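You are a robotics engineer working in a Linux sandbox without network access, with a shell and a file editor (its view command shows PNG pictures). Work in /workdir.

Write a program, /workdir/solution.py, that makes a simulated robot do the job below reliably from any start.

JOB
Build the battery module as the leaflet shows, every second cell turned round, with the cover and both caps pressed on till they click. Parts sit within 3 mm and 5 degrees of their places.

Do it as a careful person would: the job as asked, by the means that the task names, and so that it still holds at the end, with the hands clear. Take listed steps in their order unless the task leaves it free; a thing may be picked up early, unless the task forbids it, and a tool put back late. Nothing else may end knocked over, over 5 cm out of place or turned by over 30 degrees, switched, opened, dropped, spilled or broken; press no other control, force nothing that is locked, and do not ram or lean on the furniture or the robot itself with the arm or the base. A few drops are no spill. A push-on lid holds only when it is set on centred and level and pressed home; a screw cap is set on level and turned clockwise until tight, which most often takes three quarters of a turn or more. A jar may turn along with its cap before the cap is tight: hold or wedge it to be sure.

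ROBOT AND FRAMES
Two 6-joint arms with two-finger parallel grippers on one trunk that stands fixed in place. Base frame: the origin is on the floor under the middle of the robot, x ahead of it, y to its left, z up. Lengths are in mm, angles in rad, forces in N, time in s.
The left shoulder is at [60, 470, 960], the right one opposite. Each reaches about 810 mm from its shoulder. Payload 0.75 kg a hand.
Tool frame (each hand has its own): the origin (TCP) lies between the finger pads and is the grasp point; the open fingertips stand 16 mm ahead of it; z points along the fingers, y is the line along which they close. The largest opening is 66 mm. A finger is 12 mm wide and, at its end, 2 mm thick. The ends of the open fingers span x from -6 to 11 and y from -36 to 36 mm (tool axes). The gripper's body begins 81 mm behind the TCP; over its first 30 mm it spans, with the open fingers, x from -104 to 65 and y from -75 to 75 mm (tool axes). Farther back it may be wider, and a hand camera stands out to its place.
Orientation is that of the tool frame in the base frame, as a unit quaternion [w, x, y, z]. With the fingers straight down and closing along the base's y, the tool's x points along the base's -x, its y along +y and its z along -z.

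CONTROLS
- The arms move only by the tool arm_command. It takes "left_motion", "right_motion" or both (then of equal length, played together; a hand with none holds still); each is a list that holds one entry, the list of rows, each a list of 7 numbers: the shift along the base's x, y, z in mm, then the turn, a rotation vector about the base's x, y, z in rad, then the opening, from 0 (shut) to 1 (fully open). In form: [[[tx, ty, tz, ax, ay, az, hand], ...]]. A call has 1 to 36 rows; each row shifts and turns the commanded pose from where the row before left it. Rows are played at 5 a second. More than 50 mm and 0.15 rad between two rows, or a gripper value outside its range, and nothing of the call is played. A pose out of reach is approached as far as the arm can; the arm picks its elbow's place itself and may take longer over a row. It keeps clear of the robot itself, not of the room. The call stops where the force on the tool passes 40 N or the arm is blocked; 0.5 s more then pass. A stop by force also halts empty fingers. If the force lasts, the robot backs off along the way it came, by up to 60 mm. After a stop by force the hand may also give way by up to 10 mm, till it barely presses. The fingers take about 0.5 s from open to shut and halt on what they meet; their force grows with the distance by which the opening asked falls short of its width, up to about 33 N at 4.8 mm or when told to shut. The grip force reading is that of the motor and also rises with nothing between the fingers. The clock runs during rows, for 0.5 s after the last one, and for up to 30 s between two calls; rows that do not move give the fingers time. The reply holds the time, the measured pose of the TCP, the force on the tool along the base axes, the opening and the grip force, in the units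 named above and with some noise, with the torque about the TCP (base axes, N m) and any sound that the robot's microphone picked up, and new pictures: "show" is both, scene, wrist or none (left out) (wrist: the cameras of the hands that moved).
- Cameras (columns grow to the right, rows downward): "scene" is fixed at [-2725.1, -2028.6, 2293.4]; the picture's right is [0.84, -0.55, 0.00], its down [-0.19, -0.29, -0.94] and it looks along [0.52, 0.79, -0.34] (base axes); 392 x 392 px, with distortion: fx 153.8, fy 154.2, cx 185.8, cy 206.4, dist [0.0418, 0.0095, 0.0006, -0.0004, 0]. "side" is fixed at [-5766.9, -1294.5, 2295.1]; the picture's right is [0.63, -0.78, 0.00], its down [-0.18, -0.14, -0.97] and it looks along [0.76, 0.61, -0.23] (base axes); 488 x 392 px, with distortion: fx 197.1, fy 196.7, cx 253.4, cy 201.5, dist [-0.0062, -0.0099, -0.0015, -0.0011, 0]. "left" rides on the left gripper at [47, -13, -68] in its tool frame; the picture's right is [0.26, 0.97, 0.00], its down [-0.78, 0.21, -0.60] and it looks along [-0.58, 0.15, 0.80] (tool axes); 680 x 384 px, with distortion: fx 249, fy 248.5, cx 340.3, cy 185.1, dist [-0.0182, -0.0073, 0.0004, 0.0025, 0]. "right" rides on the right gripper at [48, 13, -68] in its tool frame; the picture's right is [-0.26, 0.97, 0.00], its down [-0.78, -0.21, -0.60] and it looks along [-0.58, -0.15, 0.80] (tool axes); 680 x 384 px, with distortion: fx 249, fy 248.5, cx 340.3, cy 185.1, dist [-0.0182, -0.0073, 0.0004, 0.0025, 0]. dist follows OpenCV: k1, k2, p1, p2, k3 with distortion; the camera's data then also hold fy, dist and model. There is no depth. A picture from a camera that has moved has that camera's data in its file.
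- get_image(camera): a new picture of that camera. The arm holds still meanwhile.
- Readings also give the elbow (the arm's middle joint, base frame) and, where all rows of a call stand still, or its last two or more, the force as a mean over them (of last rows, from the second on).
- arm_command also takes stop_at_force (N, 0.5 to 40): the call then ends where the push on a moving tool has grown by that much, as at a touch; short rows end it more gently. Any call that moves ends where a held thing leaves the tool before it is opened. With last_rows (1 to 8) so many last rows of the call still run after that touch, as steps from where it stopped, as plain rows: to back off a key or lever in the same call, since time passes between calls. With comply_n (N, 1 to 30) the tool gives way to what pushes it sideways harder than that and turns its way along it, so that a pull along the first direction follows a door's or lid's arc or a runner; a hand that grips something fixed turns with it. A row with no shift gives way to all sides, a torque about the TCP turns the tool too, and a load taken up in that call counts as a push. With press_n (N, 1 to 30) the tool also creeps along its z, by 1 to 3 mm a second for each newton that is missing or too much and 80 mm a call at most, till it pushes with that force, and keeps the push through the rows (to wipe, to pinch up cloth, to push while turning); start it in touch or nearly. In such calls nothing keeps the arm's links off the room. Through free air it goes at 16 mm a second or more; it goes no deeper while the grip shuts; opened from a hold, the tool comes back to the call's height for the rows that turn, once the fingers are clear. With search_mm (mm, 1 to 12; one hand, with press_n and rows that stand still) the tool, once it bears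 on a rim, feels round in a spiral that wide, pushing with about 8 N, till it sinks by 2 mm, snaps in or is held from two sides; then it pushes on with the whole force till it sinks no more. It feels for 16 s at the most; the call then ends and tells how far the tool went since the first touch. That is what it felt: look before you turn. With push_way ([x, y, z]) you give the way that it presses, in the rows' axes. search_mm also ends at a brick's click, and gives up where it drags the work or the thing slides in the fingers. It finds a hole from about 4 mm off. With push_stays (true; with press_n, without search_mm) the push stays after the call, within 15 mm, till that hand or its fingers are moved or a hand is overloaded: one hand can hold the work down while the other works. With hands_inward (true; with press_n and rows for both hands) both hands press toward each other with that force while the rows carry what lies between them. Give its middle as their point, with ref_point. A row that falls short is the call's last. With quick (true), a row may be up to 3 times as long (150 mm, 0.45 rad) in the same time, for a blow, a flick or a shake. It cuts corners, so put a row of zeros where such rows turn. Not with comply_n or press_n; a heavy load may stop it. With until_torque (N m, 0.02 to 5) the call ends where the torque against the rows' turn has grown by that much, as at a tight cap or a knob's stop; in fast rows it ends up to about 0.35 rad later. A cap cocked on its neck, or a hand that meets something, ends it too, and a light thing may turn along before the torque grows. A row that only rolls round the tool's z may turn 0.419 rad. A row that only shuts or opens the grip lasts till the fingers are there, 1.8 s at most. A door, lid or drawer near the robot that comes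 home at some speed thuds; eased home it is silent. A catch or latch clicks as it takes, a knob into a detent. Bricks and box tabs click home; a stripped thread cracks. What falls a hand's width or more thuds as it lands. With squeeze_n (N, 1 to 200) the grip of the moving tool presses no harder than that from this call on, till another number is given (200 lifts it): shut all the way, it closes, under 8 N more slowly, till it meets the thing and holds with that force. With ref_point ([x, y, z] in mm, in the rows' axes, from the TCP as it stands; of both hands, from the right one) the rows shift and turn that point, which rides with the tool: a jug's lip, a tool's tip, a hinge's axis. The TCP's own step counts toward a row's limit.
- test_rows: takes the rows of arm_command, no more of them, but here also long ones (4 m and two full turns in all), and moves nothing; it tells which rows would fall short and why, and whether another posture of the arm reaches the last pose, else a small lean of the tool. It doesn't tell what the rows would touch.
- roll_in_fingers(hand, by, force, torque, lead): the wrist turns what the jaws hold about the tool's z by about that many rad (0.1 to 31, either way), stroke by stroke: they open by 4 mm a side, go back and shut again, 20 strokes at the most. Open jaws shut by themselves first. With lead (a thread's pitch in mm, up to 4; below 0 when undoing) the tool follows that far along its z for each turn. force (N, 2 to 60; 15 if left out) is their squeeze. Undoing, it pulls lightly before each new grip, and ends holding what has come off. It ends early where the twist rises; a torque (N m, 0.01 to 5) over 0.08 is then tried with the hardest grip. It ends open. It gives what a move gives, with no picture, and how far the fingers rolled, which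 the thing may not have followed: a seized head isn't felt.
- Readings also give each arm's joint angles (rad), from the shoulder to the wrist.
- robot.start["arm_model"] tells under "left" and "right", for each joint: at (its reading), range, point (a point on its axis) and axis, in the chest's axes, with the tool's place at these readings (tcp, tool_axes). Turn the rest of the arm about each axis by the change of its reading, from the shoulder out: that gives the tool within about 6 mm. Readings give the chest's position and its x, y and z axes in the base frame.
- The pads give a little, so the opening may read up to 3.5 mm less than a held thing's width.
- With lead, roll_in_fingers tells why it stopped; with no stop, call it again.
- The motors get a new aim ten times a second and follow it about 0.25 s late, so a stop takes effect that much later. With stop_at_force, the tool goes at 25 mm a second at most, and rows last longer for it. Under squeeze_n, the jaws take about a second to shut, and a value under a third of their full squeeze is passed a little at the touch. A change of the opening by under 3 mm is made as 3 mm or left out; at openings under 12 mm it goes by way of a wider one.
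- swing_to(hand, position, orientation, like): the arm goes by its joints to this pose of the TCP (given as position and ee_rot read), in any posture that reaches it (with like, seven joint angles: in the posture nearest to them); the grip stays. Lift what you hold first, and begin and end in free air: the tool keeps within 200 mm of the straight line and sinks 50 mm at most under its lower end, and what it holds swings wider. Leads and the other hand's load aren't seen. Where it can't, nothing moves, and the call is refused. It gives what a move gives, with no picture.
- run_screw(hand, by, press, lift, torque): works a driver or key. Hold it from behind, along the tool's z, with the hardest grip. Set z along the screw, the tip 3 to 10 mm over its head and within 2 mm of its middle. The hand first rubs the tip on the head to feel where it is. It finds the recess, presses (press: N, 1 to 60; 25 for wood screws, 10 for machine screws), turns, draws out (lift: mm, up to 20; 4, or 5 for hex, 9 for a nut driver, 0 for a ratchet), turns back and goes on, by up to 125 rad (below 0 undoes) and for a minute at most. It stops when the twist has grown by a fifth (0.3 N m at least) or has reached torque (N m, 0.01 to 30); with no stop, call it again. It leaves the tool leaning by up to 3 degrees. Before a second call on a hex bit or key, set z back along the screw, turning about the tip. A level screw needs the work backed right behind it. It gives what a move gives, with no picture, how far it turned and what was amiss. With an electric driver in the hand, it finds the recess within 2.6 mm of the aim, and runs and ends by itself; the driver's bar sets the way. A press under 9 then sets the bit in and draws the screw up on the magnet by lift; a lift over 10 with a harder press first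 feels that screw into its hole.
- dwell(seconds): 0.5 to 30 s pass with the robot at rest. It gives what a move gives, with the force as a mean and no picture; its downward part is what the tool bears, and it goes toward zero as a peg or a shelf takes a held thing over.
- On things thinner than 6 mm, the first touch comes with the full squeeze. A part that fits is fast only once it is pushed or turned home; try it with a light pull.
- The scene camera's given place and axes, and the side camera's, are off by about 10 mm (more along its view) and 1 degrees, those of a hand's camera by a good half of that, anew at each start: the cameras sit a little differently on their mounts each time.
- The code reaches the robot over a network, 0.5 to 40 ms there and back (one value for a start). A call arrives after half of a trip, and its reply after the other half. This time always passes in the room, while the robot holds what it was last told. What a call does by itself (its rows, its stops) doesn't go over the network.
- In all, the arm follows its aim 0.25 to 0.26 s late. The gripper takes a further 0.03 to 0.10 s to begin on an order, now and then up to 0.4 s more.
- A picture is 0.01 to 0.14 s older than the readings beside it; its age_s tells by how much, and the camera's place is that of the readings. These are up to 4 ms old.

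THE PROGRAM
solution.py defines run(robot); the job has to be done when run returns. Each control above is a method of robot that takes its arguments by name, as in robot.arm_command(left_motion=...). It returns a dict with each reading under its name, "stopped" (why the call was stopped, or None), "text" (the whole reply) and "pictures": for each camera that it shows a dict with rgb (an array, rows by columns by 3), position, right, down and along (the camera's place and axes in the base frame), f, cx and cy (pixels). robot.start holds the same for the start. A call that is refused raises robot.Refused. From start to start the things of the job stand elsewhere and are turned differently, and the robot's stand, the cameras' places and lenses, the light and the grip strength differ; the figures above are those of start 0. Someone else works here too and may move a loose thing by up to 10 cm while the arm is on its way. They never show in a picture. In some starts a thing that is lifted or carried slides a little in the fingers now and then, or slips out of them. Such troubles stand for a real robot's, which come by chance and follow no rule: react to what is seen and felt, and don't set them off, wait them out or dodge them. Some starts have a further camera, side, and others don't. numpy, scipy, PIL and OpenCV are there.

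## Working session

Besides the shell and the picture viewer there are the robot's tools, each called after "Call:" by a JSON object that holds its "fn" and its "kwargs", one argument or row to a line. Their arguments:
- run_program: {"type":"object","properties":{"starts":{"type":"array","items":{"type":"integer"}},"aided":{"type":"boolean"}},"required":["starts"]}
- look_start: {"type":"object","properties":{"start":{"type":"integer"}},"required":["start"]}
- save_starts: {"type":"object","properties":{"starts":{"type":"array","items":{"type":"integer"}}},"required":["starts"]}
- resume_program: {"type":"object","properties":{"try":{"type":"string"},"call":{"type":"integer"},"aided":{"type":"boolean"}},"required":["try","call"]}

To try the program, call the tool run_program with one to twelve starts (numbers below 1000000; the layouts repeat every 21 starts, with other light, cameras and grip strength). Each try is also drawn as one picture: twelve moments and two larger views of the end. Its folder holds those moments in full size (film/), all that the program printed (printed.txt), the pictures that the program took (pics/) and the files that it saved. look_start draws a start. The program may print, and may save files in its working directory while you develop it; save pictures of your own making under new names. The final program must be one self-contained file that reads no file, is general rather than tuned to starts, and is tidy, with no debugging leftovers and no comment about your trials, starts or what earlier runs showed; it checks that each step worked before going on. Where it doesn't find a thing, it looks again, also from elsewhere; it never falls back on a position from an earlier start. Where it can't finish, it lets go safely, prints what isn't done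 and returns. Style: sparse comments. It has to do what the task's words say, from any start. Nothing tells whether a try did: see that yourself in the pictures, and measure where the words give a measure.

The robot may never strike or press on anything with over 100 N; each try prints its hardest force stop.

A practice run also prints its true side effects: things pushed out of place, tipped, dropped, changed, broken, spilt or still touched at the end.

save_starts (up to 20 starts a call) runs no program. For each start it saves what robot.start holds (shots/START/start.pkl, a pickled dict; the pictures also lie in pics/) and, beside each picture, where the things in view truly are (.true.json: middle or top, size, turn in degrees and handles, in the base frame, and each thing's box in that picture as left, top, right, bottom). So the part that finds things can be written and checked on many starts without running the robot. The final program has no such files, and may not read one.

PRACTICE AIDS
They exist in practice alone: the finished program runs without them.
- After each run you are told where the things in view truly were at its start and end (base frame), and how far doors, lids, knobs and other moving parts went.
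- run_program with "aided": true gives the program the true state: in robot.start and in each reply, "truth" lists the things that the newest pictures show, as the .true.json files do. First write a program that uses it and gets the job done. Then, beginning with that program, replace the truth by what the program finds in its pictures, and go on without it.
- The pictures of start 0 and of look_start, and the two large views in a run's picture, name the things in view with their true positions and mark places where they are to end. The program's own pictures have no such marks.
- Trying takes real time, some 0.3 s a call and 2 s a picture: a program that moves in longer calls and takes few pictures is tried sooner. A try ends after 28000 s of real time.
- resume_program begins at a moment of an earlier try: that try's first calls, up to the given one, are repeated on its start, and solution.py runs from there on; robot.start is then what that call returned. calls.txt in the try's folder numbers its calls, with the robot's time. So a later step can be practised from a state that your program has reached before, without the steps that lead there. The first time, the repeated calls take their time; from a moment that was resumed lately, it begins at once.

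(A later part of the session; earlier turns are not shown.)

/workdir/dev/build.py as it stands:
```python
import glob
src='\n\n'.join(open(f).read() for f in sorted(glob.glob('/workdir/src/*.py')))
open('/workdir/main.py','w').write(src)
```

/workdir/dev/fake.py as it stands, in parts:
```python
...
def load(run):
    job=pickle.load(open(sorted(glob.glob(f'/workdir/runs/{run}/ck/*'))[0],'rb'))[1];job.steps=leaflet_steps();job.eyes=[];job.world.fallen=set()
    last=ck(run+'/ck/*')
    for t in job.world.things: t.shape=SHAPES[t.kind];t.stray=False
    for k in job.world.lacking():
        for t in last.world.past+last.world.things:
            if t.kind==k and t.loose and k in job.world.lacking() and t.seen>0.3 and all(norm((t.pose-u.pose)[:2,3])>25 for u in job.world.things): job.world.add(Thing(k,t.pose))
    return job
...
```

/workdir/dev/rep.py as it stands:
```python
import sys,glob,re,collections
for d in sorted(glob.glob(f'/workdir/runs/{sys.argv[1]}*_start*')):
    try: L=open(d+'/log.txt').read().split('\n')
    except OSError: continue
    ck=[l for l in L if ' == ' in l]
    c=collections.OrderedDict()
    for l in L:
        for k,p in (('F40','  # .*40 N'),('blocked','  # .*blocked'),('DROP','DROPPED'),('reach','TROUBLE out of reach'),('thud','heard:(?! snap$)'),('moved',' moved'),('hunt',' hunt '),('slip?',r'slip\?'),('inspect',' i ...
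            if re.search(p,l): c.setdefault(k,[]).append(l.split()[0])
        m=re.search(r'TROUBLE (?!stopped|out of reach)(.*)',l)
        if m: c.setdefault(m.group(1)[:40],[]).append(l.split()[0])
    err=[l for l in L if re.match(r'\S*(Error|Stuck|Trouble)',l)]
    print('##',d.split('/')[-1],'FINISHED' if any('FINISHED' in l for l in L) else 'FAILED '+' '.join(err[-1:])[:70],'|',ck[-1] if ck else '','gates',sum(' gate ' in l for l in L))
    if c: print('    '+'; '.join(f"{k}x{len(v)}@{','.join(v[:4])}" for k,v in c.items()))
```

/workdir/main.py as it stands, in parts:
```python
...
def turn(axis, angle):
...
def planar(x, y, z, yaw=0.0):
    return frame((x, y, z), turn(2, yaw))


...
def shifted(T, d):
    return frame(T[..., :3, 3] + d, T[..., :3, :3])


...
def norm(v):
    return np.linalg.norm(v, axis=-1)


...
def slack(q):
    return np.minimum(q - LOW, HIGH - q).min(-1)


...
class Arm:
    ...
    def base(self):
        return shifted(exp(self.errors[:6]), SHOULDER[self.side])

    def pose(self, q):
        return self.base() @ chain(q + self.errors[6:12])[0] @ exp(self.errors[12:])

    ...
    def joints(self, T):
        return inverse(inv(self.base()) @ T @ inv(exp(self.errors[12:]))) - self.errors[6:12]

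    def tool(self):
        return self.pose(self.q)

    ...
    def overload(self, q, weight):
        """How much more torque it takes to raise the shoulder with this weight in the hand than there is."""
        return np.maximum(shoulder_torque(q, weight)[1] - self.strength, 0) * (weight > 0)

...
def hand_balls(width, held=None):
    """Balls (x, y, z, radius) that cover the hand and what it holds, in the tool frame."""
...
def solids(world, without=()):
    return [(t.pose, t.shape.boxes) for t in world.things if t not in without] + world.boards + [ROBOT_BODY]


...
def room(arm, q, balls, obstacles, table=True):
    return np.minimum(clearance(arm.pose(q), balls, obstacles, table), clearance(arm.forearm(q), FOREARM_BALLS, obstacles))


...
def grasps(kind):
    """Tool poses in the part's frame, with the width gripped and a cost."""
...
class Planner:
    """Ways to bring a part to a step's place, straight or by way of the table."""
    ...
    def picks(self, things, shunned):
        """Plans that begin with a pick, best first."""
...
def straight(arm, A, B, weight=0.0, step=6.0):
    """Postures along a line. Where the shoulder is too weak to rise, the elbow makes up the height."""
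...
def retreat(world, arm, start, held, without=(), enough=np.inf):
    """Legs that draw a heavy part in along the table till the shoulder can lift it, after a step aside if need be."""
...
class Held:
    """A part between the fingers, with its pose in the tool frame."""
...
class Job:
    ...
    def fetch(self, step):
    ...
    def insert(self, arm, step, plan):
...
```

```bash
cd /workdir; cat dev/fake.py; cat dev/shim.py
```

```text
"""offline kinematic dry run of the whole job from a run's first checkpoint: fake.py mode seeds run..  (mode: plain, move, lie)"""
import sys;sys.path.insert(0,'/workdir/dev')
from shim import *
import shim
from data import ck
OUT=[];CUR={}
def dbg(*a):
    if a[0]=='pick': OUT.append(f"{a[2][0]}{a[7][5:]}"+('~%.1f'%a[5][0] if a[5][0] else '')+('' if a[6] else '>')+('P' if a[8]==6.4 else '')+a[10][:1])
    if a[0]=='draw in': OUT.append('{%s}'%a[2][6:].replace('0.00','')) 
    if a[0]=='TROUBLE': OUT.append('!'+a[1][:22])
    if os.environ.get('V'): print(*map(fmt,a))
main.dbg=dbg;main.snap=main.checkpoint=lambda *a:None;main.true=lambda s:''
def follow(s,path,learn=0,rest=0,look=False,dragging=False):
    path=np.array(path);P=np.vstack([s.q,path])
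    if path[:,2].min()<0.58 and CUR.get('warn')!='q':OUT.append('[q2 %.2f]'%path[:,2].min());CUR['warn']='q'
    over=s.overload(P[1:],s.weight())*(np.diff(P[:,1])<-1e-3)
    if not dragging and over.max()>1.6: OUT.append('[over %.1f]'%over.max())
    g=room(s,path,hand_balls(s.width,None),solids(CUR['job'].world,CUR.get('skip',[]))).min()
    if g<-4: OUT.append('[hit %.0f]'%g)
    s.q=np.minimum(path[-1],HIGH);CUR['calls']+=1;return True
def grip(s,width,rows=4,look=False):
    s.width=min(width,66) if width else CUR.pop('w',0);return True
class V: pass
def see(s,arm):
    v=V();v.measured=set(s.world.things);v.pose=arm.tool()@arm.mount;v.bare=np.zeros(s.world.mat.shape,bool);return v
_g=Job.grasp
def grasp(s,plan,held,hover): CUR['w']=held.width;return _g(s,plan,held,hover)
def lean(s,q,tip,f): s.snaps+=1;s.q=q;return True
_d=Arm.dip
def dip(s,d):
    if s.width==0: return True
    return _d(s,d)
_p=Job.press
def press(s,step,forces): CUR['skip']=[step.thing];_p(s,step,forces[:1]);s.expect(step,step.seat(s.world));return True
Arm.follow,Arm.grip,Arm.play,Arm.lean,Arm.dip=follow,grip,lambda s,*a,**k:True,lean,dip
Job.see,Job.check_grip,Job.inspect,Job.grasp,Job.press=see,lambda *a,**k:None,lambda *a:True,grasp,press
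def nohunt(s,kind): raise Stuck('lacking '+kind)
Job.hunt=nohunt
def load(run):
    job=pickle.load(open(sorted(glob.glob(f'/workdir/runs/{run}/ck/*'))[0],'rb'))[1];job.steps=leaflet_steps();job.eyes=[];job.world.fallen=set()
    last=ck(run+'/ck/*')
    for t in job.world.things: t.shape=SHAPES[t.kind];t.stray=False
    for k in job.world.lacking():
        for t in last.world.past+last.world.things:
            if t.kind==k and t.loose and k in job.world.lacking() and t.seen>0.3 and all(norm((t.pose-u.pose)[:2,3])>25 for u in job.world.things): job.world.add(Thing(k,t.pose))
    return job
def disturb(job,mode,rng):
    w=job.world;c=[t for t in w.things if t.loose and t.kind not in('stand','separator')] if mode=='move' else w.all(mode[4:] or 'cell')
    t=c[rng.integers(len(c))];w.remove(t)
    for _ in range(500):
        a=rng.uniform(0,7);d=rng.uniform(40,100)*np.array([np.cos(a),np.sin(a),0]);P=shifted(t.pose,d)
        if mode!='move':
            yaw=np.arctan2(t.pose[1,0],t.pose[0,0])+rng.normal(0,.3 if t.kind=='cell' else 2)+np.pi*rng.integers(2)
            P=planar(*(t.pose[:2,3]+d[:2]*(1 if t.kind!='separator' else 1.6)),0,yaw)@rest_pose(t.kind,1+rng.integers(len(FALLS[t.kind]))*(t.kind!='cell' or rng.random()<.3))
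        if clearance(P[None],part_balls(t.kind),solids(w),False)[0]>12 and w.on_table(apply(P,t.shape.vertices)[:,:2]).all() and min(norm(P[:2,3]-p[:2]) for p in SHOULDER.values())<720: break
    w.add(Thing(t.kind,P));return t.kind,P[:2,3].astype(int)
if __name__=='__main__':
  mode,seeds=sys.argv[1],range(*map(int,sys.argv[2].split(':')))
  for run in sys.argv[3:]:
    for seed in seeds:
        job=load(glob.glob(f'/workdir/runs/*_start{run}')[0].split('/')[-1]);CUR.update(job=job,calls=0,warn=None);OUT.clear();t0=time.time();what=''
        if mode!='plain': what=disturb(job,mode,np.random.default_rng(seed*1000+int(run)))
        res='ok'
        try:
            for step in job.steps:
                if what and job.steps.index(step)>max(i for i,s in enumerate(job.steps) if s.kind==what[0]): break
                if what and step.kind!=what[0]:
                    c=[t for t in job.world.all(step.kind) if t.loose]
                    if c: job.world.remove(c[0])
                    job.expect(step,step.place(job.world));continue
                job.achieve(step);OUT.append('|')
        except Stuck as e: res='STUCK '+str(e)
        o=' '.join(k if n==1 else f'{k}x{n}' for k,n in ((k,len(list(g))) for k,g in itertools.groupby(OUT))).replace(' |',',')
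        if res!='ok' or '!' in o or '[' in o or not os.environ.get('Q'): print(run,'L%d'%(int(run)%21),seed,*what,res,o[:230],'%.0fs'%(time.time()-t0),flush=True)
"""dev harness: logs calls, pickles checkpoints, saves overlays"""
import sys,pickle,time,os,re,glob,traceback,copy
os.environ.setdefault('OPENBLAS_NUM_THREADS','1')
sys.path.insert(0,'/workdir');sys.path.insert(0,'/workdir/dev')
import main
from main import *
from data import overlay,tpose,KIND
from PIL import Image
cv2.setNumThreads(1)
np.set_printoptions(precision=2,suppress=True,linewidth=220)
class Spy:
    def __init__(s,robot,n=0):
        s.r=robot;s.start=robot.start;s.n=n;s.Refused=robot.Refused;s.last=robot.start;s.newest=robot.start.get('truth')
    def __getattr__(s,k):
        f=getattr(s.r,k)
        def g(**kw):
            s.n+=1;r=f(**kw)
            if 'clock' in r: s.last=r
            t=r.get('text','')
            odd=[l for l in t.split('\n') if not re.match(r'(clock|left|right|chest|head|pictures|truth|stops so far|$)',l)]
            if odd or r.get('stopped'): dbg('  #',k,' | '.join(odd)[:170])
            with open('trace.pkl','ab') as fh: pickle.dump((s.n,k,kw,{a:b for a,b in r.items() if a not in('pictures','truth')},TRACE.pop('aims',None)),fh)
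            if 'truth' in r and r.get('pictures'): s.newest=r['truth']
            return r
        return g
S=None;LOG=None;TRACE={}
main.TRACE=TRACE
def fmt(x):
    if isinstance(x,np.ndarray) and x.shape==(6,): return '[%.1f %.1f %.1f | %.1f %.1f %.1f]'%(*x[:3],*np.degrees(x[3:]))
    if isinstance(x,np.ndarray): return '('+' '.join('%.1f'%v for v in x.ravel())+')'
    if isinstance(x,float): return '%.2f'%x
    if isinstance(x,tuple): return ' '.join(map(fmt,x))
    return str(x)
def dbg(*a):
    LOG.write(f"{S.n} "+' '.join(map(fmt,a))+'\n');LOG.flush()
def snap(view,items,tag):
    if os.environ.get('NOSNAP'): return
    os.makedirs('ov',exist_ok=True)
    Image.fromarray(np.hstack([np.uint8(view.image)[::-1,::-1],overlay(view,items)])).save(f'ov/{S.n:04d}_{tag}.jpg',quality=88)
    name={id(v):k for k,v in SHAPES.items()}
    pickle.dump(dict(picture=view.picture,free=np.packbits(view.free),pose=view.pose,items=[(name.get(id(s)),T) for s,T in items],truth=getattr(S,'newest',None)),open(f'ov/{S.n:04d}_{tag}.pkl','wb'))
def checkpoint(job,tag):
    keep=[(a,a.robot) for a in job.arms]
    for a in job.arms: a.robot=None
    os.makedirs('ck',exist_ok=True)
    pickle.dump((S.n,job),open(f"ck/{S.n:04d}_{S.last['clock']:.1f}.pkl",'wb'))
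    for a,r in keep: a.robot=r
    dbg('==',tag,'t=%.0f cpu=%.0f %dMB'%(S.last['clock'],time.process_time(),__import__('resource').getrusage(0).ru_maxrss>>10))
_vi=View.__init__
def _init(s,p): _vi(s,p);s.picture=p
View.__init__=_init
def true(step):
    """true pose of the step's part relative to its place"""
    tr=[tpose(t) for t in getattr(S,'newest',None) or [] if t['name'] in KIND]
    case=[T for k,T in tr if k=='case'];mine=[T for k,T in tr if k==step.kind]
    if not case or not mine: return '-'
    G=planar(*case[0][:3,3])@step.pose;T=min(mine,key=lambda T:norm((T-G)[:3,3]))
    return 'true',(T-G)[:3,3]
main.dbg,main.snap,main.checkpoint,main.true=dbg,snap,checkpoint,true
def begin(robot):
    global S,LOG
    LOG=open('log.txt','w');S=Spy(robot)
    if robot.start['clock']>1:
        st=os.getcwd().split('_start')[-1].split('_')[0]
        c=sorted(glob.glob(f"/workdir/runs/*_start{st}/ck/*_{robot.start['clock']:.1f}.pkl"))
        assert c,('no checkpoint',robot.start['clock'])
        S.n,job=pickle.load(open(c[0],'rb'))
        for a in job.arms:
            a.robot=S
            a.__dict__.pop('weight',None);a.__dict__.setdefault('strength',STRENGTH)
            if a.held: a.held.shape=SHAPES[a.held.kind];a.held.weight=WEIGHT.get(a.held.kind,0.)
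        job.__dict__.setdefault('eyes',[]);job.world.__dict__.setdefault('fallen',set())
        for a in job.arms: a.held and a.held.__dict__.setdefault('setbacks',0)
        for t in job.world.things: t.__dict__.setdefault('stray',False)
        fresh={s.name:s for s in leaflet_steps()}
        for s in job.steps: fresh[s.name].__dict__.update({k:v for k,v in s.__dict__.items() if k in KEEP})
        job.steps=list(fresh.values())
        for t in job.world.things: t.shape=SHAPES[t.kind];t.loose&=t.kind!='case'
        return job,S,True
    return Job(S),S,False
KEEP=('thing','clicked','done','pressed')
```

```bash
cd /workdir; python3 dev/build.py; cd dev; V=1 timeout 400 python3 fake.py plain 0:1 52 | cut -c1-200 | grep -v "^gate\|^end\|^placed\|^touch\|^lean\|^width\|^at pick" | head -40
```

```text
pick cell 1 left (624.7 214.0 740.0) cost 10.6 0 8 True tilt 65 28.00 over 0.7 q2 1.63 
TROUBLE no room to draw the cell in
TROUBLE no room to draw the cell in
TROUBLE no room to draw the cell in
TROUBLE no room to draw the cell in
TROUBLE no room to draw the cell in
TROUBLE no room to draw the cell in
TROUBLE no room to draw the cell in
TROUBLE no room to draw the cell in
TROUBLE no room to draw the cell in
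TROUBLE no room to draw the cell in
TROUBLE no room to draw the cell in
TROUBLE no room to draw the cell in
TROUBLE no room to draw the cell in
TROUBLE no room to draw the cell in
TROUBLE no room to draw the cell in
TROUBLE no room to draw the cell in
TROUBLE no room to draw the cell in
TROUBLE no room to draw the cell in
TROUBLE no room to draw the cell in
TROUBLE no room to draw the cell in
52 L10 0 STUCK cell 1 l65 !no room to draw the cex20 96s
```

```bash
cd /workdir; cat src/a_geometry.py | sed -n 1,163p
```

```text
"""Builds the battery module: four cells, three separators, three links, the cover and two caps.

Parts are found with the hand cameras and measured by fitting their drawn edges to the pictures.
The same sightings calibrate the arms. Every part is carried with a grasp that suits both its pick
and its place, by way of the table where no single grasp does. Lengths are in mm, angles in rad.
"""
import itertools
from collections import namedtuple
from contextlib import suppress
from functools import lru_cache

import cv2
import numpy as np
from scipy.spatial import ConvexHull
from scipy.spatial.transform import Rotation

TABLE = 740.0
UP = np.array([0.0, 0.0, 1.0])


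class Trouble(Exception):
    """Something did not work and may be tried again."""


class Stuck(Exception):
    """The job cannot go on."""


# ---------------------------------------------------------------- frames

def turn(axis, angle):
    c, s = np.cos(angle), np.sin(angle)
    i, j = (axis + 1) % 3, (axis + 2) % 3
    R = np.zeros(np.shape(angle) + (3, 3))
    R[..., axis, axis] = 1
    R[..., i, i] = R[..., j, j] = c
    R[..., i, j], R[..., j, i] = -s, s
    return R


def frame(p=(0, 0, 0), R=np.eye(3)):
    p = np.asarray(p, float)
    T = np.zeros(np.broadcast_shapes(p.shape[:-1], R.shape[:-2]) + (4, 4))
    T[..., :3, :3], T[..., :3, 3], T[..., 3, 3] = R, p, 1
    return T


def planar(x, y, z, yaw=0.0):
    return frame((x, y, z), turn(2, yaw))


HALF_TURN = planar(0, 0, 0, np.pi)


def inv(T):
    R = np.swapaxes(T[..., :3, :3], -1, -2)
    return frame(-(R @ T[..., :3, 3:])[..., 0], R)


def apply(T, P):
    P = np.asarray(P, float)
    if P.ndim == 1:
        return T[..., :3, :3] @ P + T[..., :3, 3]
    return P @ np.swapaxes(T[..., :3, :3], -1, -2) + T[..., None, :3, 3]


def shifted(T, d):
    return frame(T[..., :3, 3] + d, T[..., :3, :3])


def exp(d):
    return frame(d[:3], cv2.Rodrigues(np.array(d[3:], float))[0])


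def log(T):
    return np.r_[T[:3, 3], rotvec(T[:3, :3])]


def rotvec(R):
    v = np.array([R[2, 1] - R[1, 2], R[0, 2] - R[2, 0], R[1, 0] - R[0, 1]]) / 2
    s, c = np.linalg.norm(v), (np.trace(R) - 1) / 2
    if c < -0.9:
        return Rotation.from_matrix(R).as_rotvec()
    return v if s < 1e-9 else v * np.arctan2(s, c) / s


def adjoint(T):
    R, (x, y, z) = T[:3, :3], T[:3, 3]
    A = np.zeros((6, 6))
    A[:3, :3] = A[3:, 3:] = R
    A[:3, 3:] = np.array([[0, -z, y], [z, 0, -x], [-y, x, 0]]) @ R
    return A


def wrap(angle):
    return (angle + np.pi) % (2 * np.pi) - np.pi


def norm(v):
    return np.linalg.norm(v, axis=-1)


def tool_down(heading, tilt=0.0):
    """Fingers down, leaning by tilt toward the heading, with the camera behind them."""
    return turn(2, heading) @ turn(1, np.pi - tilt)


# ---------------------------------------------------------------- kinematics

SHOULDER = {"left": np.array([60.0, 470.0, 960.0]), "right": np.array([60.0, -470.0, 960.0])}
SIGN = {"left": np.array([-1, 1, 1, -1, 1, -1]), "right": np.ones(6)}
UPPER_ARM, FOREARM, HAND, BEND = np.hypot(59.55, 300), 300.0, 199.74, np.arctan2(59.55, 300)
LOW = np.array([-1.9, -1.7, 0.40, -2.95, 0.22, -2.95])
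HIGH = np.array([1.9, 1.215, 3.0, 2.95, 2.1, 2.95])


def chain(q):
    """Tool pose about the shoulder, with each joint's axis and a point on it."""
    q = np.moveaxis(np.asarray(q, float), -1, 0)
    waist = turn(2, q[0])
    fore = waist @ turn(1, q[1] + q[2])
    rolled = fore @ turn(2, q[3])
    R = rolled @ turn(1, q[4]) @ turn(2, q[5])
    elbow = (waist @ turn(1, q[1] + BEND))[..., 2] * UPPER_ARM
    wrist = elbow + fore[..., 2] * FOREARM
    axes = [waist[..., 2], waist[..., 1], waist[..., 1], fore[..., 2], rolled[..., 1], R[..., 2]]
    points = [0 * elbow, 0 * elbow, elbow, wrist, wrist, wrist]
    return frame(wrist + R[..., 2] * HAND, R), np.stack(axes, -2), np.stack(points, -2)


def inverse(T):
    """Joint angles for a tool pose about the shoulder; the elbow is straight where it is too far."""
    w = T[..., :3, 3] - HAND * T[..., :3, 2]
    d = norm(w)
    upper = np.arccos(np.clip((UPPER_ARM ** 2 + d * d - FOREARM ** 2) / (2 * UPPER_ARM * d), -1, 1))
    lower = np.arccos(np.clip((FOREARM ** 2 + d * d - UPPER_ARM ** 2) / (2 * FOREARM * d), -1, 1))
    pitch, waist = np.arccos(w[..., 2] / d), np.arctan2(w[..., 1], w[..., 0])
    M = np.swapaxes(turn(2, waist) @ turn(1, pitch + lower), -1, -2) @ T[..., :3, :3]
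    return np.stack([waist, pitch - upper - BEND, upper + lower + BEND, np.arctan2(M[..., 1, 2], M[..., 0, 2]),
                     np.arccos(np.clip(M[..., 2, 2], -1, 1)), np.arctan2(M[..., 2, 1], -M[..., 2, 0])], -1)


def with_shoulder(q, shoulder):
    """The posture that keeps the hand's height and bearing with the shoulder at another angle."""
    height = UPPER_ARM * (np.cos(q[1] + BEND) - np.cos(shoulder + BEND)) + FOREARM * np.cos(q[1] + q[2])
    elbow = max(np.arccos(height / FOREARM) - shoulder, LOW[2])
    wrist, R = chain([q[0], shoulder, elbow, 0, 0, 0])[2][3], chain(q)[0][:3, :3]
    return inverse(frame(wrist + HAND * R[:, 2], R))


def shoulder_torque(q, weight):
    """The torques, in N m, at which the shoulder sinks and at which it rises, with a weight in the hand."""
    _, shoulder, elbow, roll, pitch, _ = np.moveaxis(q, -1, 0)
    fore = shoulder + elbow
    to_elbow = UPPER_ARM * np.sin(shoulder + BEND)
    to_wrist = to_elbow + FOREARM * np.sin(fore)
    to_tool = to_wrist + HAND * (np.sin(fore) * np.cos(pitch) + np.cos(fore) * np.sin(pitch) * np.cos(roll))
    own, load = (8.5 * to_elbow + 9.0 * to_wrist + 5.0 * to_tool) * 1e-3, weight * to_tool * 1e-3
    return 0.48 * own + 0.85 * load - 2.9, 1.15 * own + 1.4 * load + 2.9


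def slack(q):
    return np.minimum(q - LOW, HIGH - q).min(-1)
```

```bash
cd /workdir/dev; cat > /tmp/d10.py <<'E'
import sys;sys.path.insert(0,'/workdir/dev')
from fake import *
job=load(glob.glob('/workdir/runs/*_start52')[0].split('/')[-1]);CUR.update(job=job,calls=0,warn=None)
for t in job.world.things: print(t.kind,t.pose[:3,3],'%.0f'%np.degrees(np.arctan2(t.pose[1,0],t.pose[0,0])))
step=job.steps[0]
try: job.fetch(step)
except Trouble as e: print(e)
arm=job.arms[0];print(arm.q,arm.tool()[:3,3],arm.tool()[:3,2],arm.overload(arm.q,5.3),job.world.boards[0][0][:3,3])
pickle.dump(job,open('/tmp/j10.pkl','wb'))
held=arm.held;A=arm.tool();balls=hand_balls(held.width,held);obstacles=solids(job.world)
print('room',room(arm,arm.q[None],balls,obstacles,False))
inward=np.r_[(arm.base()-A)[:2,3],0]
for b in (0,.35,-.35,.7,-.7,.95,-.95):
    pull=straight(arm,A,shifted(A,turn(2,b)@inward*120/norm(inward)))
    print(b,room(arm,pull,balls,obstacles,False)[::2],arm.overload(pull,5.7)[::4],slack(pull)[::4])
E
python3 /tmp/d10.py
```

```text
cell [464.63 273.04 740.03] 143
cell [624.74 214.03 739.99] -1
case [603.5  -51.74 747.96] -0
cell [499.88 122.16 740.03] 82
cover [ 751.65 -368.46  740.01] -112
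stand [ 521.56 -288.23  740.  ] 171
separator [ 531.28 -228.83  745.99] 171
separator [ 521.52 -288.15  745.99] 171
cell [620.31 132.32 739.99] 80
black cap [520.37 394.72 739.99] 9
red cap [477.4  360.85 740.  ] -9
link [500.86 -35.98 740.01] 71
link [ 542.33 -445.42  740.01] 177
link [ 654.42 -174.28  740.  ] 36
no room to draw the cell in
[-0.58  0.75  1.63  2.02  0.6  -2.44] [617.13 214.15 837.81] [ 0.91 -0.01 -0.42] 0.6883198564673805 [770.61 -40.   740.  ]
room [9.18]
0 [  9.18   2.18  -8.98 -20.15 -29.11 -26.66 -24.22 -21.77 -19.32 -16.88 -14.43] [1.03 0.38 0.   0.   0.   0.  ] [0.38 0.41 0.35 0.28 0.22 0.17]
0.35 [  9.18   1.09  -7.01 -15.58 -14.39 -10.54  -4.96  -3.44  -6.33  -8.71  -7.25] [1.03 0.43 0.   0.   0.   0.  ] [0.38 0.42 0.39 0.34 0.29 0.26]
-0.35 [  9.18   2.02  -9.31 -20.63 -24.99 -25.52 -27.04 -28.57 -30.1  -30.56 -30.56] [1.03 0.41 0.   0.   0.   0.  ] [0.38 0.4  0.32 0.25 0.18 0.11]
0.7 [  9.18   0.58  -8.65 -12.3  -11.38 -12.3   -7.8   -4.16  -5.45  -6.73  -7.48] [1.03 0.56 0.11 0.   0.   0.  ] [0.38 0.42 0.44 0.41 0.39 0.37]
-0.7 [  9.18   2.72  -7.85 -13.9  -13.85 -24.2  -18.61 -13.03  -8.82 -12.16  -8.34] [1.03 0.49 0.   0.   0.   0.  ] [0.38 0.39 0.31 0.23 0.15 0.08]
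0.95 [  9.18   1.39  -6.55 -10.76  -9.78  -8.71  -3.44  -5.22  -9.69  -9.47  -9.53] [1.03 0.69 0.37 0.07 0.   0.  ] [0.38 0.42 0.46 0.47 0.47 0.47]
-0.95 [  9.18   4.86  -2.86  -5.36  -5.3  -10.84  -6.19   1.47   6.45   4.97   7.97] [1.03 0.63 0.26 0.   0.   0.  ] [0.38 0.38 0.34 0.26 0.18 0.11]
```

```bash
cd /workdir/dev; cat > /tmp/d10.py <<'E'
import sys;sys.path.insert(0,'/workdir/dev')
from fake import *
job=load(glob.glob('/workdir/runs/*_start52')[0].split('/')[-1]);CUR.update(job=job,calls=0,warn=None)
step=job.steps[0]
P=Planner(job.world,step);G=grasps('cell')
for plan in P.picks(job.world.all('cell'),job.shunned)[:12]:
    arm=plan.arm;pose=G.pose[plan.grasp];T=plan.thing.pose@planar(0,0,0,plan.tweak.skew)@pose;q=arm.joints(T)
    held=Held('cell',inv(pose),G.width[plan.grasp],G.firm[plan.grasp])
    print('%.1f'%plan.cost,arm.side,plan.thing.pose[:2,3],plan.tweak,plan.final,'tilt %.0f'%np.degrees(np.arccos(-T[2,2])),'%.1f'%arm.overload(q,5.3),retreat(job.world,arm,q,held,[plan.thing],RESERVE) is not None,plan.goal[:2,3])
E
python3 /tmp/d10.py; ls /workdir/runs | grep start52; python3 /workdir/dev/rep.py 034 | grep -A12 start52 | cut -c1-220 | head -30
```

```text
10.6 left [624.74 214.03] Tweak(lift=0, skew=0, spare=8, rise=30) True tilt 65 0.7 False [603.66  -2.24]
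11.0 left [464.63 273.04] Tweak(lift=0, skew=0, spare=8, rise=30) False tilt 0 0.0 True [345. 350.]
11.1 left [464.63 273.04] Tweak(lift=0, skew=0, spare=8, rise=30) False tilt 0 0.0 True [420. 200.]
11.2 right [499.88 122.16] Tweak(lift=0, skew=-0.15, spare=26, rise=30) True tilt 70 3.4 True [603.66  -2.24]
11.3 right [499.88 122.16] Tweak(lift=0, skew=-0.15, spare=26, rise=30) True tilt 75 3.4 True [603.66  -2.24]
11.3 right [499.88 122.16] Tweak(lift=0, skew=-0.15, spare=26, rise=30) True tilt 70 3.5 True [603.66  -2.24]
11.3 left [624.74 214.03] Tweak(lift=0, skew=0, spare=8, rise=30) True tilt 60 0.4 True [603.66  -2.24]
11.5 left [499.88 122.16] Tweak(lift=0, skew=0, spare=8, rise=30) False tilt 20 0.9 True [345.   0.]
11.6 left [499.88 122.16] Tweak(lift=0, skew=0, spare=8, rise=30) False tilt 20 0.8 True [370.  25.]
11.7 left [499.88 122.16] Tweak(lift=0, skew=0, spare=8, rise=30) False tilt 15 1.0 True [345.  50.]
11.7 right [499.88 122.16] Tweak(lift=0, skew=-0.15, spare=26, rise=30) True tilt 75 3.7 True [603.66  -2.24]
11.8 right [499.88 122.16] Tweak(lift=0, skew=-0.15, spare=26, rise=30) True tilt 65 3.5 True [603.66  -2.24]
034_start52
## 034_start52 FAILED main.Stuck: no separator found | 372 == separator 3 t=1057 cpu=95 303MB gates 31
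    the cell does not show clearlyx1@28; setdownx4@40,79,130,248; the cell does not go inx1@210; slip?x5@216,273,297,311; huntx14@374,376,376,378
```

```bash
cd /workdir; cat dev/ed.py; sed -n '/def fit/,/def find_mount/p' src/c_vision.py; cat dev/rep.py
```

```text
def sub(f,a,b,n=1):
    f='/workdir/src/'+f if '/' not in f else f
    s=open(f).read();assert s.count(a)>=1,(f,a);open(f,'w').write(s.replace(a,b,n))
def between(f,a,b,new):
    f='/workdir/src/'+f if '/' not in f else f
    s=open(f).read();i=s.index(a);j=s.index(b,i+1) if b else len(s);open(f,'w').write(s[:i]+new+s[j:])
    def fit(self, shape, expected, spread, others, reaches, start=None):
        """Fits a pose (camera frame) to the edges; spread is the covariance of the expected one, in its own frame."""
        prior, T = np.linalg.inv(spread), expected if start is None else start
        for reach in reaches:
            found = self.edges([(shape, T)] + others, reach)
            if found is None:
                return None
            J, shifts, quality, weight = found
            J, pull, x = J @ adjoint(T), prior @ log(inv(T) @ expected), np.zeros(6)
            for sigma in np.geomspace(0.7 * reach, max(0.6, reach / 8), 8):
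                p = quality ** 2 * np.exp(-((shifts - (J @ x)[:, None]) / sigma) ** 2 / 2)
                total = p.sum(1)
                w = weight * total / (total + 0.15) * quality.max(1) / max(sigma, 1) ** 2
                H, g = J.T @ (J * w[:, None]), J.T @ (w * (p * shifts).sum(1) / np.maximum(total, 1e-12))
                x = np.linalg.solve(H + prior, g + pull)
            T = T @ exp(x)
        hits = ((np.abs(shifts - (J @ x)[:, None]) < 1.2) & (quality > 0.6)).any(1)
        return Fit(T, H, g - H @ x, np.average(hits, weights=weight), hits.sum())

    def find_mount(self, mount, width):
import sys,glob,re,collections
for d in sorted(glob.glob(f'/workdir/runs/{sys.argv[1]}*_start*')):
    try: L=open(d+'/log.txt').read().split('\n')
    except OSError: continue
    ck=[l for l in L if ' == ' in l]
    c=collections.OrderedDict()
    for l in L:
        for k,p in (('F40','  # .*40 N'),('blocked','  # .*blocked'),('DROP','DROPPED'),('reach','TROUBLE out of reach'),('thud','heard:(?! snap$)'),('moved',' moved'),('hunt',' hunt '),('slip?',r'slip\?'),('inspect',' inspect '),('setdown','set down')):
            if re.search(p,l): c.setdefault(k,[]).append(l.split()[0])
        m=re.search(r'TROUBLE (?!stopped|out of reach)(.*)',l)
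        if m: c.setdefault(m.group(1)[:40],[]).append(l.split()[0])
    err=[l for l in L if re.match(r'\S*(Error|Stuck|Trouble)',l)]
    print('##',d.split('/')[-1],'FINISHED' if any('FINISHED' in l for l in L) else 'FAILED '+' '.join(err[-1:])[:70],'|',ck[-1] if ck else '','gates',sum(' gate ' in l for l in L))
    if c: print('    '+'; '.join(f"{k}x{len(v)}@{','.join(v[:4])}" for k,v in c.items()))
```

```bash
cd /workdir; for r in runs/03[45]_start*; do awk '/== /{k=$3" "$4} / touch /{t=$7} / lean /{l=$3" "$6} / inspect /{} /TROUBLE|==/{ if(l!=""){printf "%s:%s/%s  ", pk, t, l}; l=""} /== /{pk=$3}' $r/log.txt; echo; done | grep . | cut -c1-250; grep -h -m3 " touch \| lean " runs/035_start63/log.txt
```

```text
link:1.0/6 0.8)  link:1.0/6 0.9)  link:0.2/6 0.3)  cover:1.7/16 0.5)  
link:0.7/6 0.7)  link:0.4/6 0.1)  link:0.9/6 0.6)  cover:1.8/20 0.2)  black:2.1/23 0.6)  
link:1.1/6 1.0)  link:0.9/6 0.8)  link:0.6/6 0.3)  cover:2.4/23 0.8)  black:2.0/32 1.2)  
link:0.9/6 0.9)  link:0.6/6 0.5)  
link:0.6/6 0.5)  link:0.6/6 0.4)  link:0.5/6 0.5)  cover:1.7/20 0.2)  black:1.6/16 0.5)  
link:0.8/7 0.8)  link:1.2/7 1.0)  link:0.3/7 0.2)  cover:1.8/23 1.0)  black:1.8/20 0.5)  
link:1.0/7 0.8)  link:0.6/7 0.4)  link:0.6/7 0.3)  cover:1.6/23 0.7)  black:1.9/20 0.6)  
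link:1.3/7 1.1)  link:1.4/7 1.0)  
link:0.7/7 0.5)  link:0.6/7 0.6)  link:0.6/7 0.6)  cover:1.7/20 0.4)  black:2.4/23 0.4)  
277 touch right 40.00 [0.9 -0.3 0.8 | -0.2 0.3 -0.2]
278 lean 7 (0.5 -0.6 0.8) (-0.2 0.7 3.8)
306 touch right 30.00 [-0.7 0.8 1.2 | -0.2 0.7 -0.4]
```

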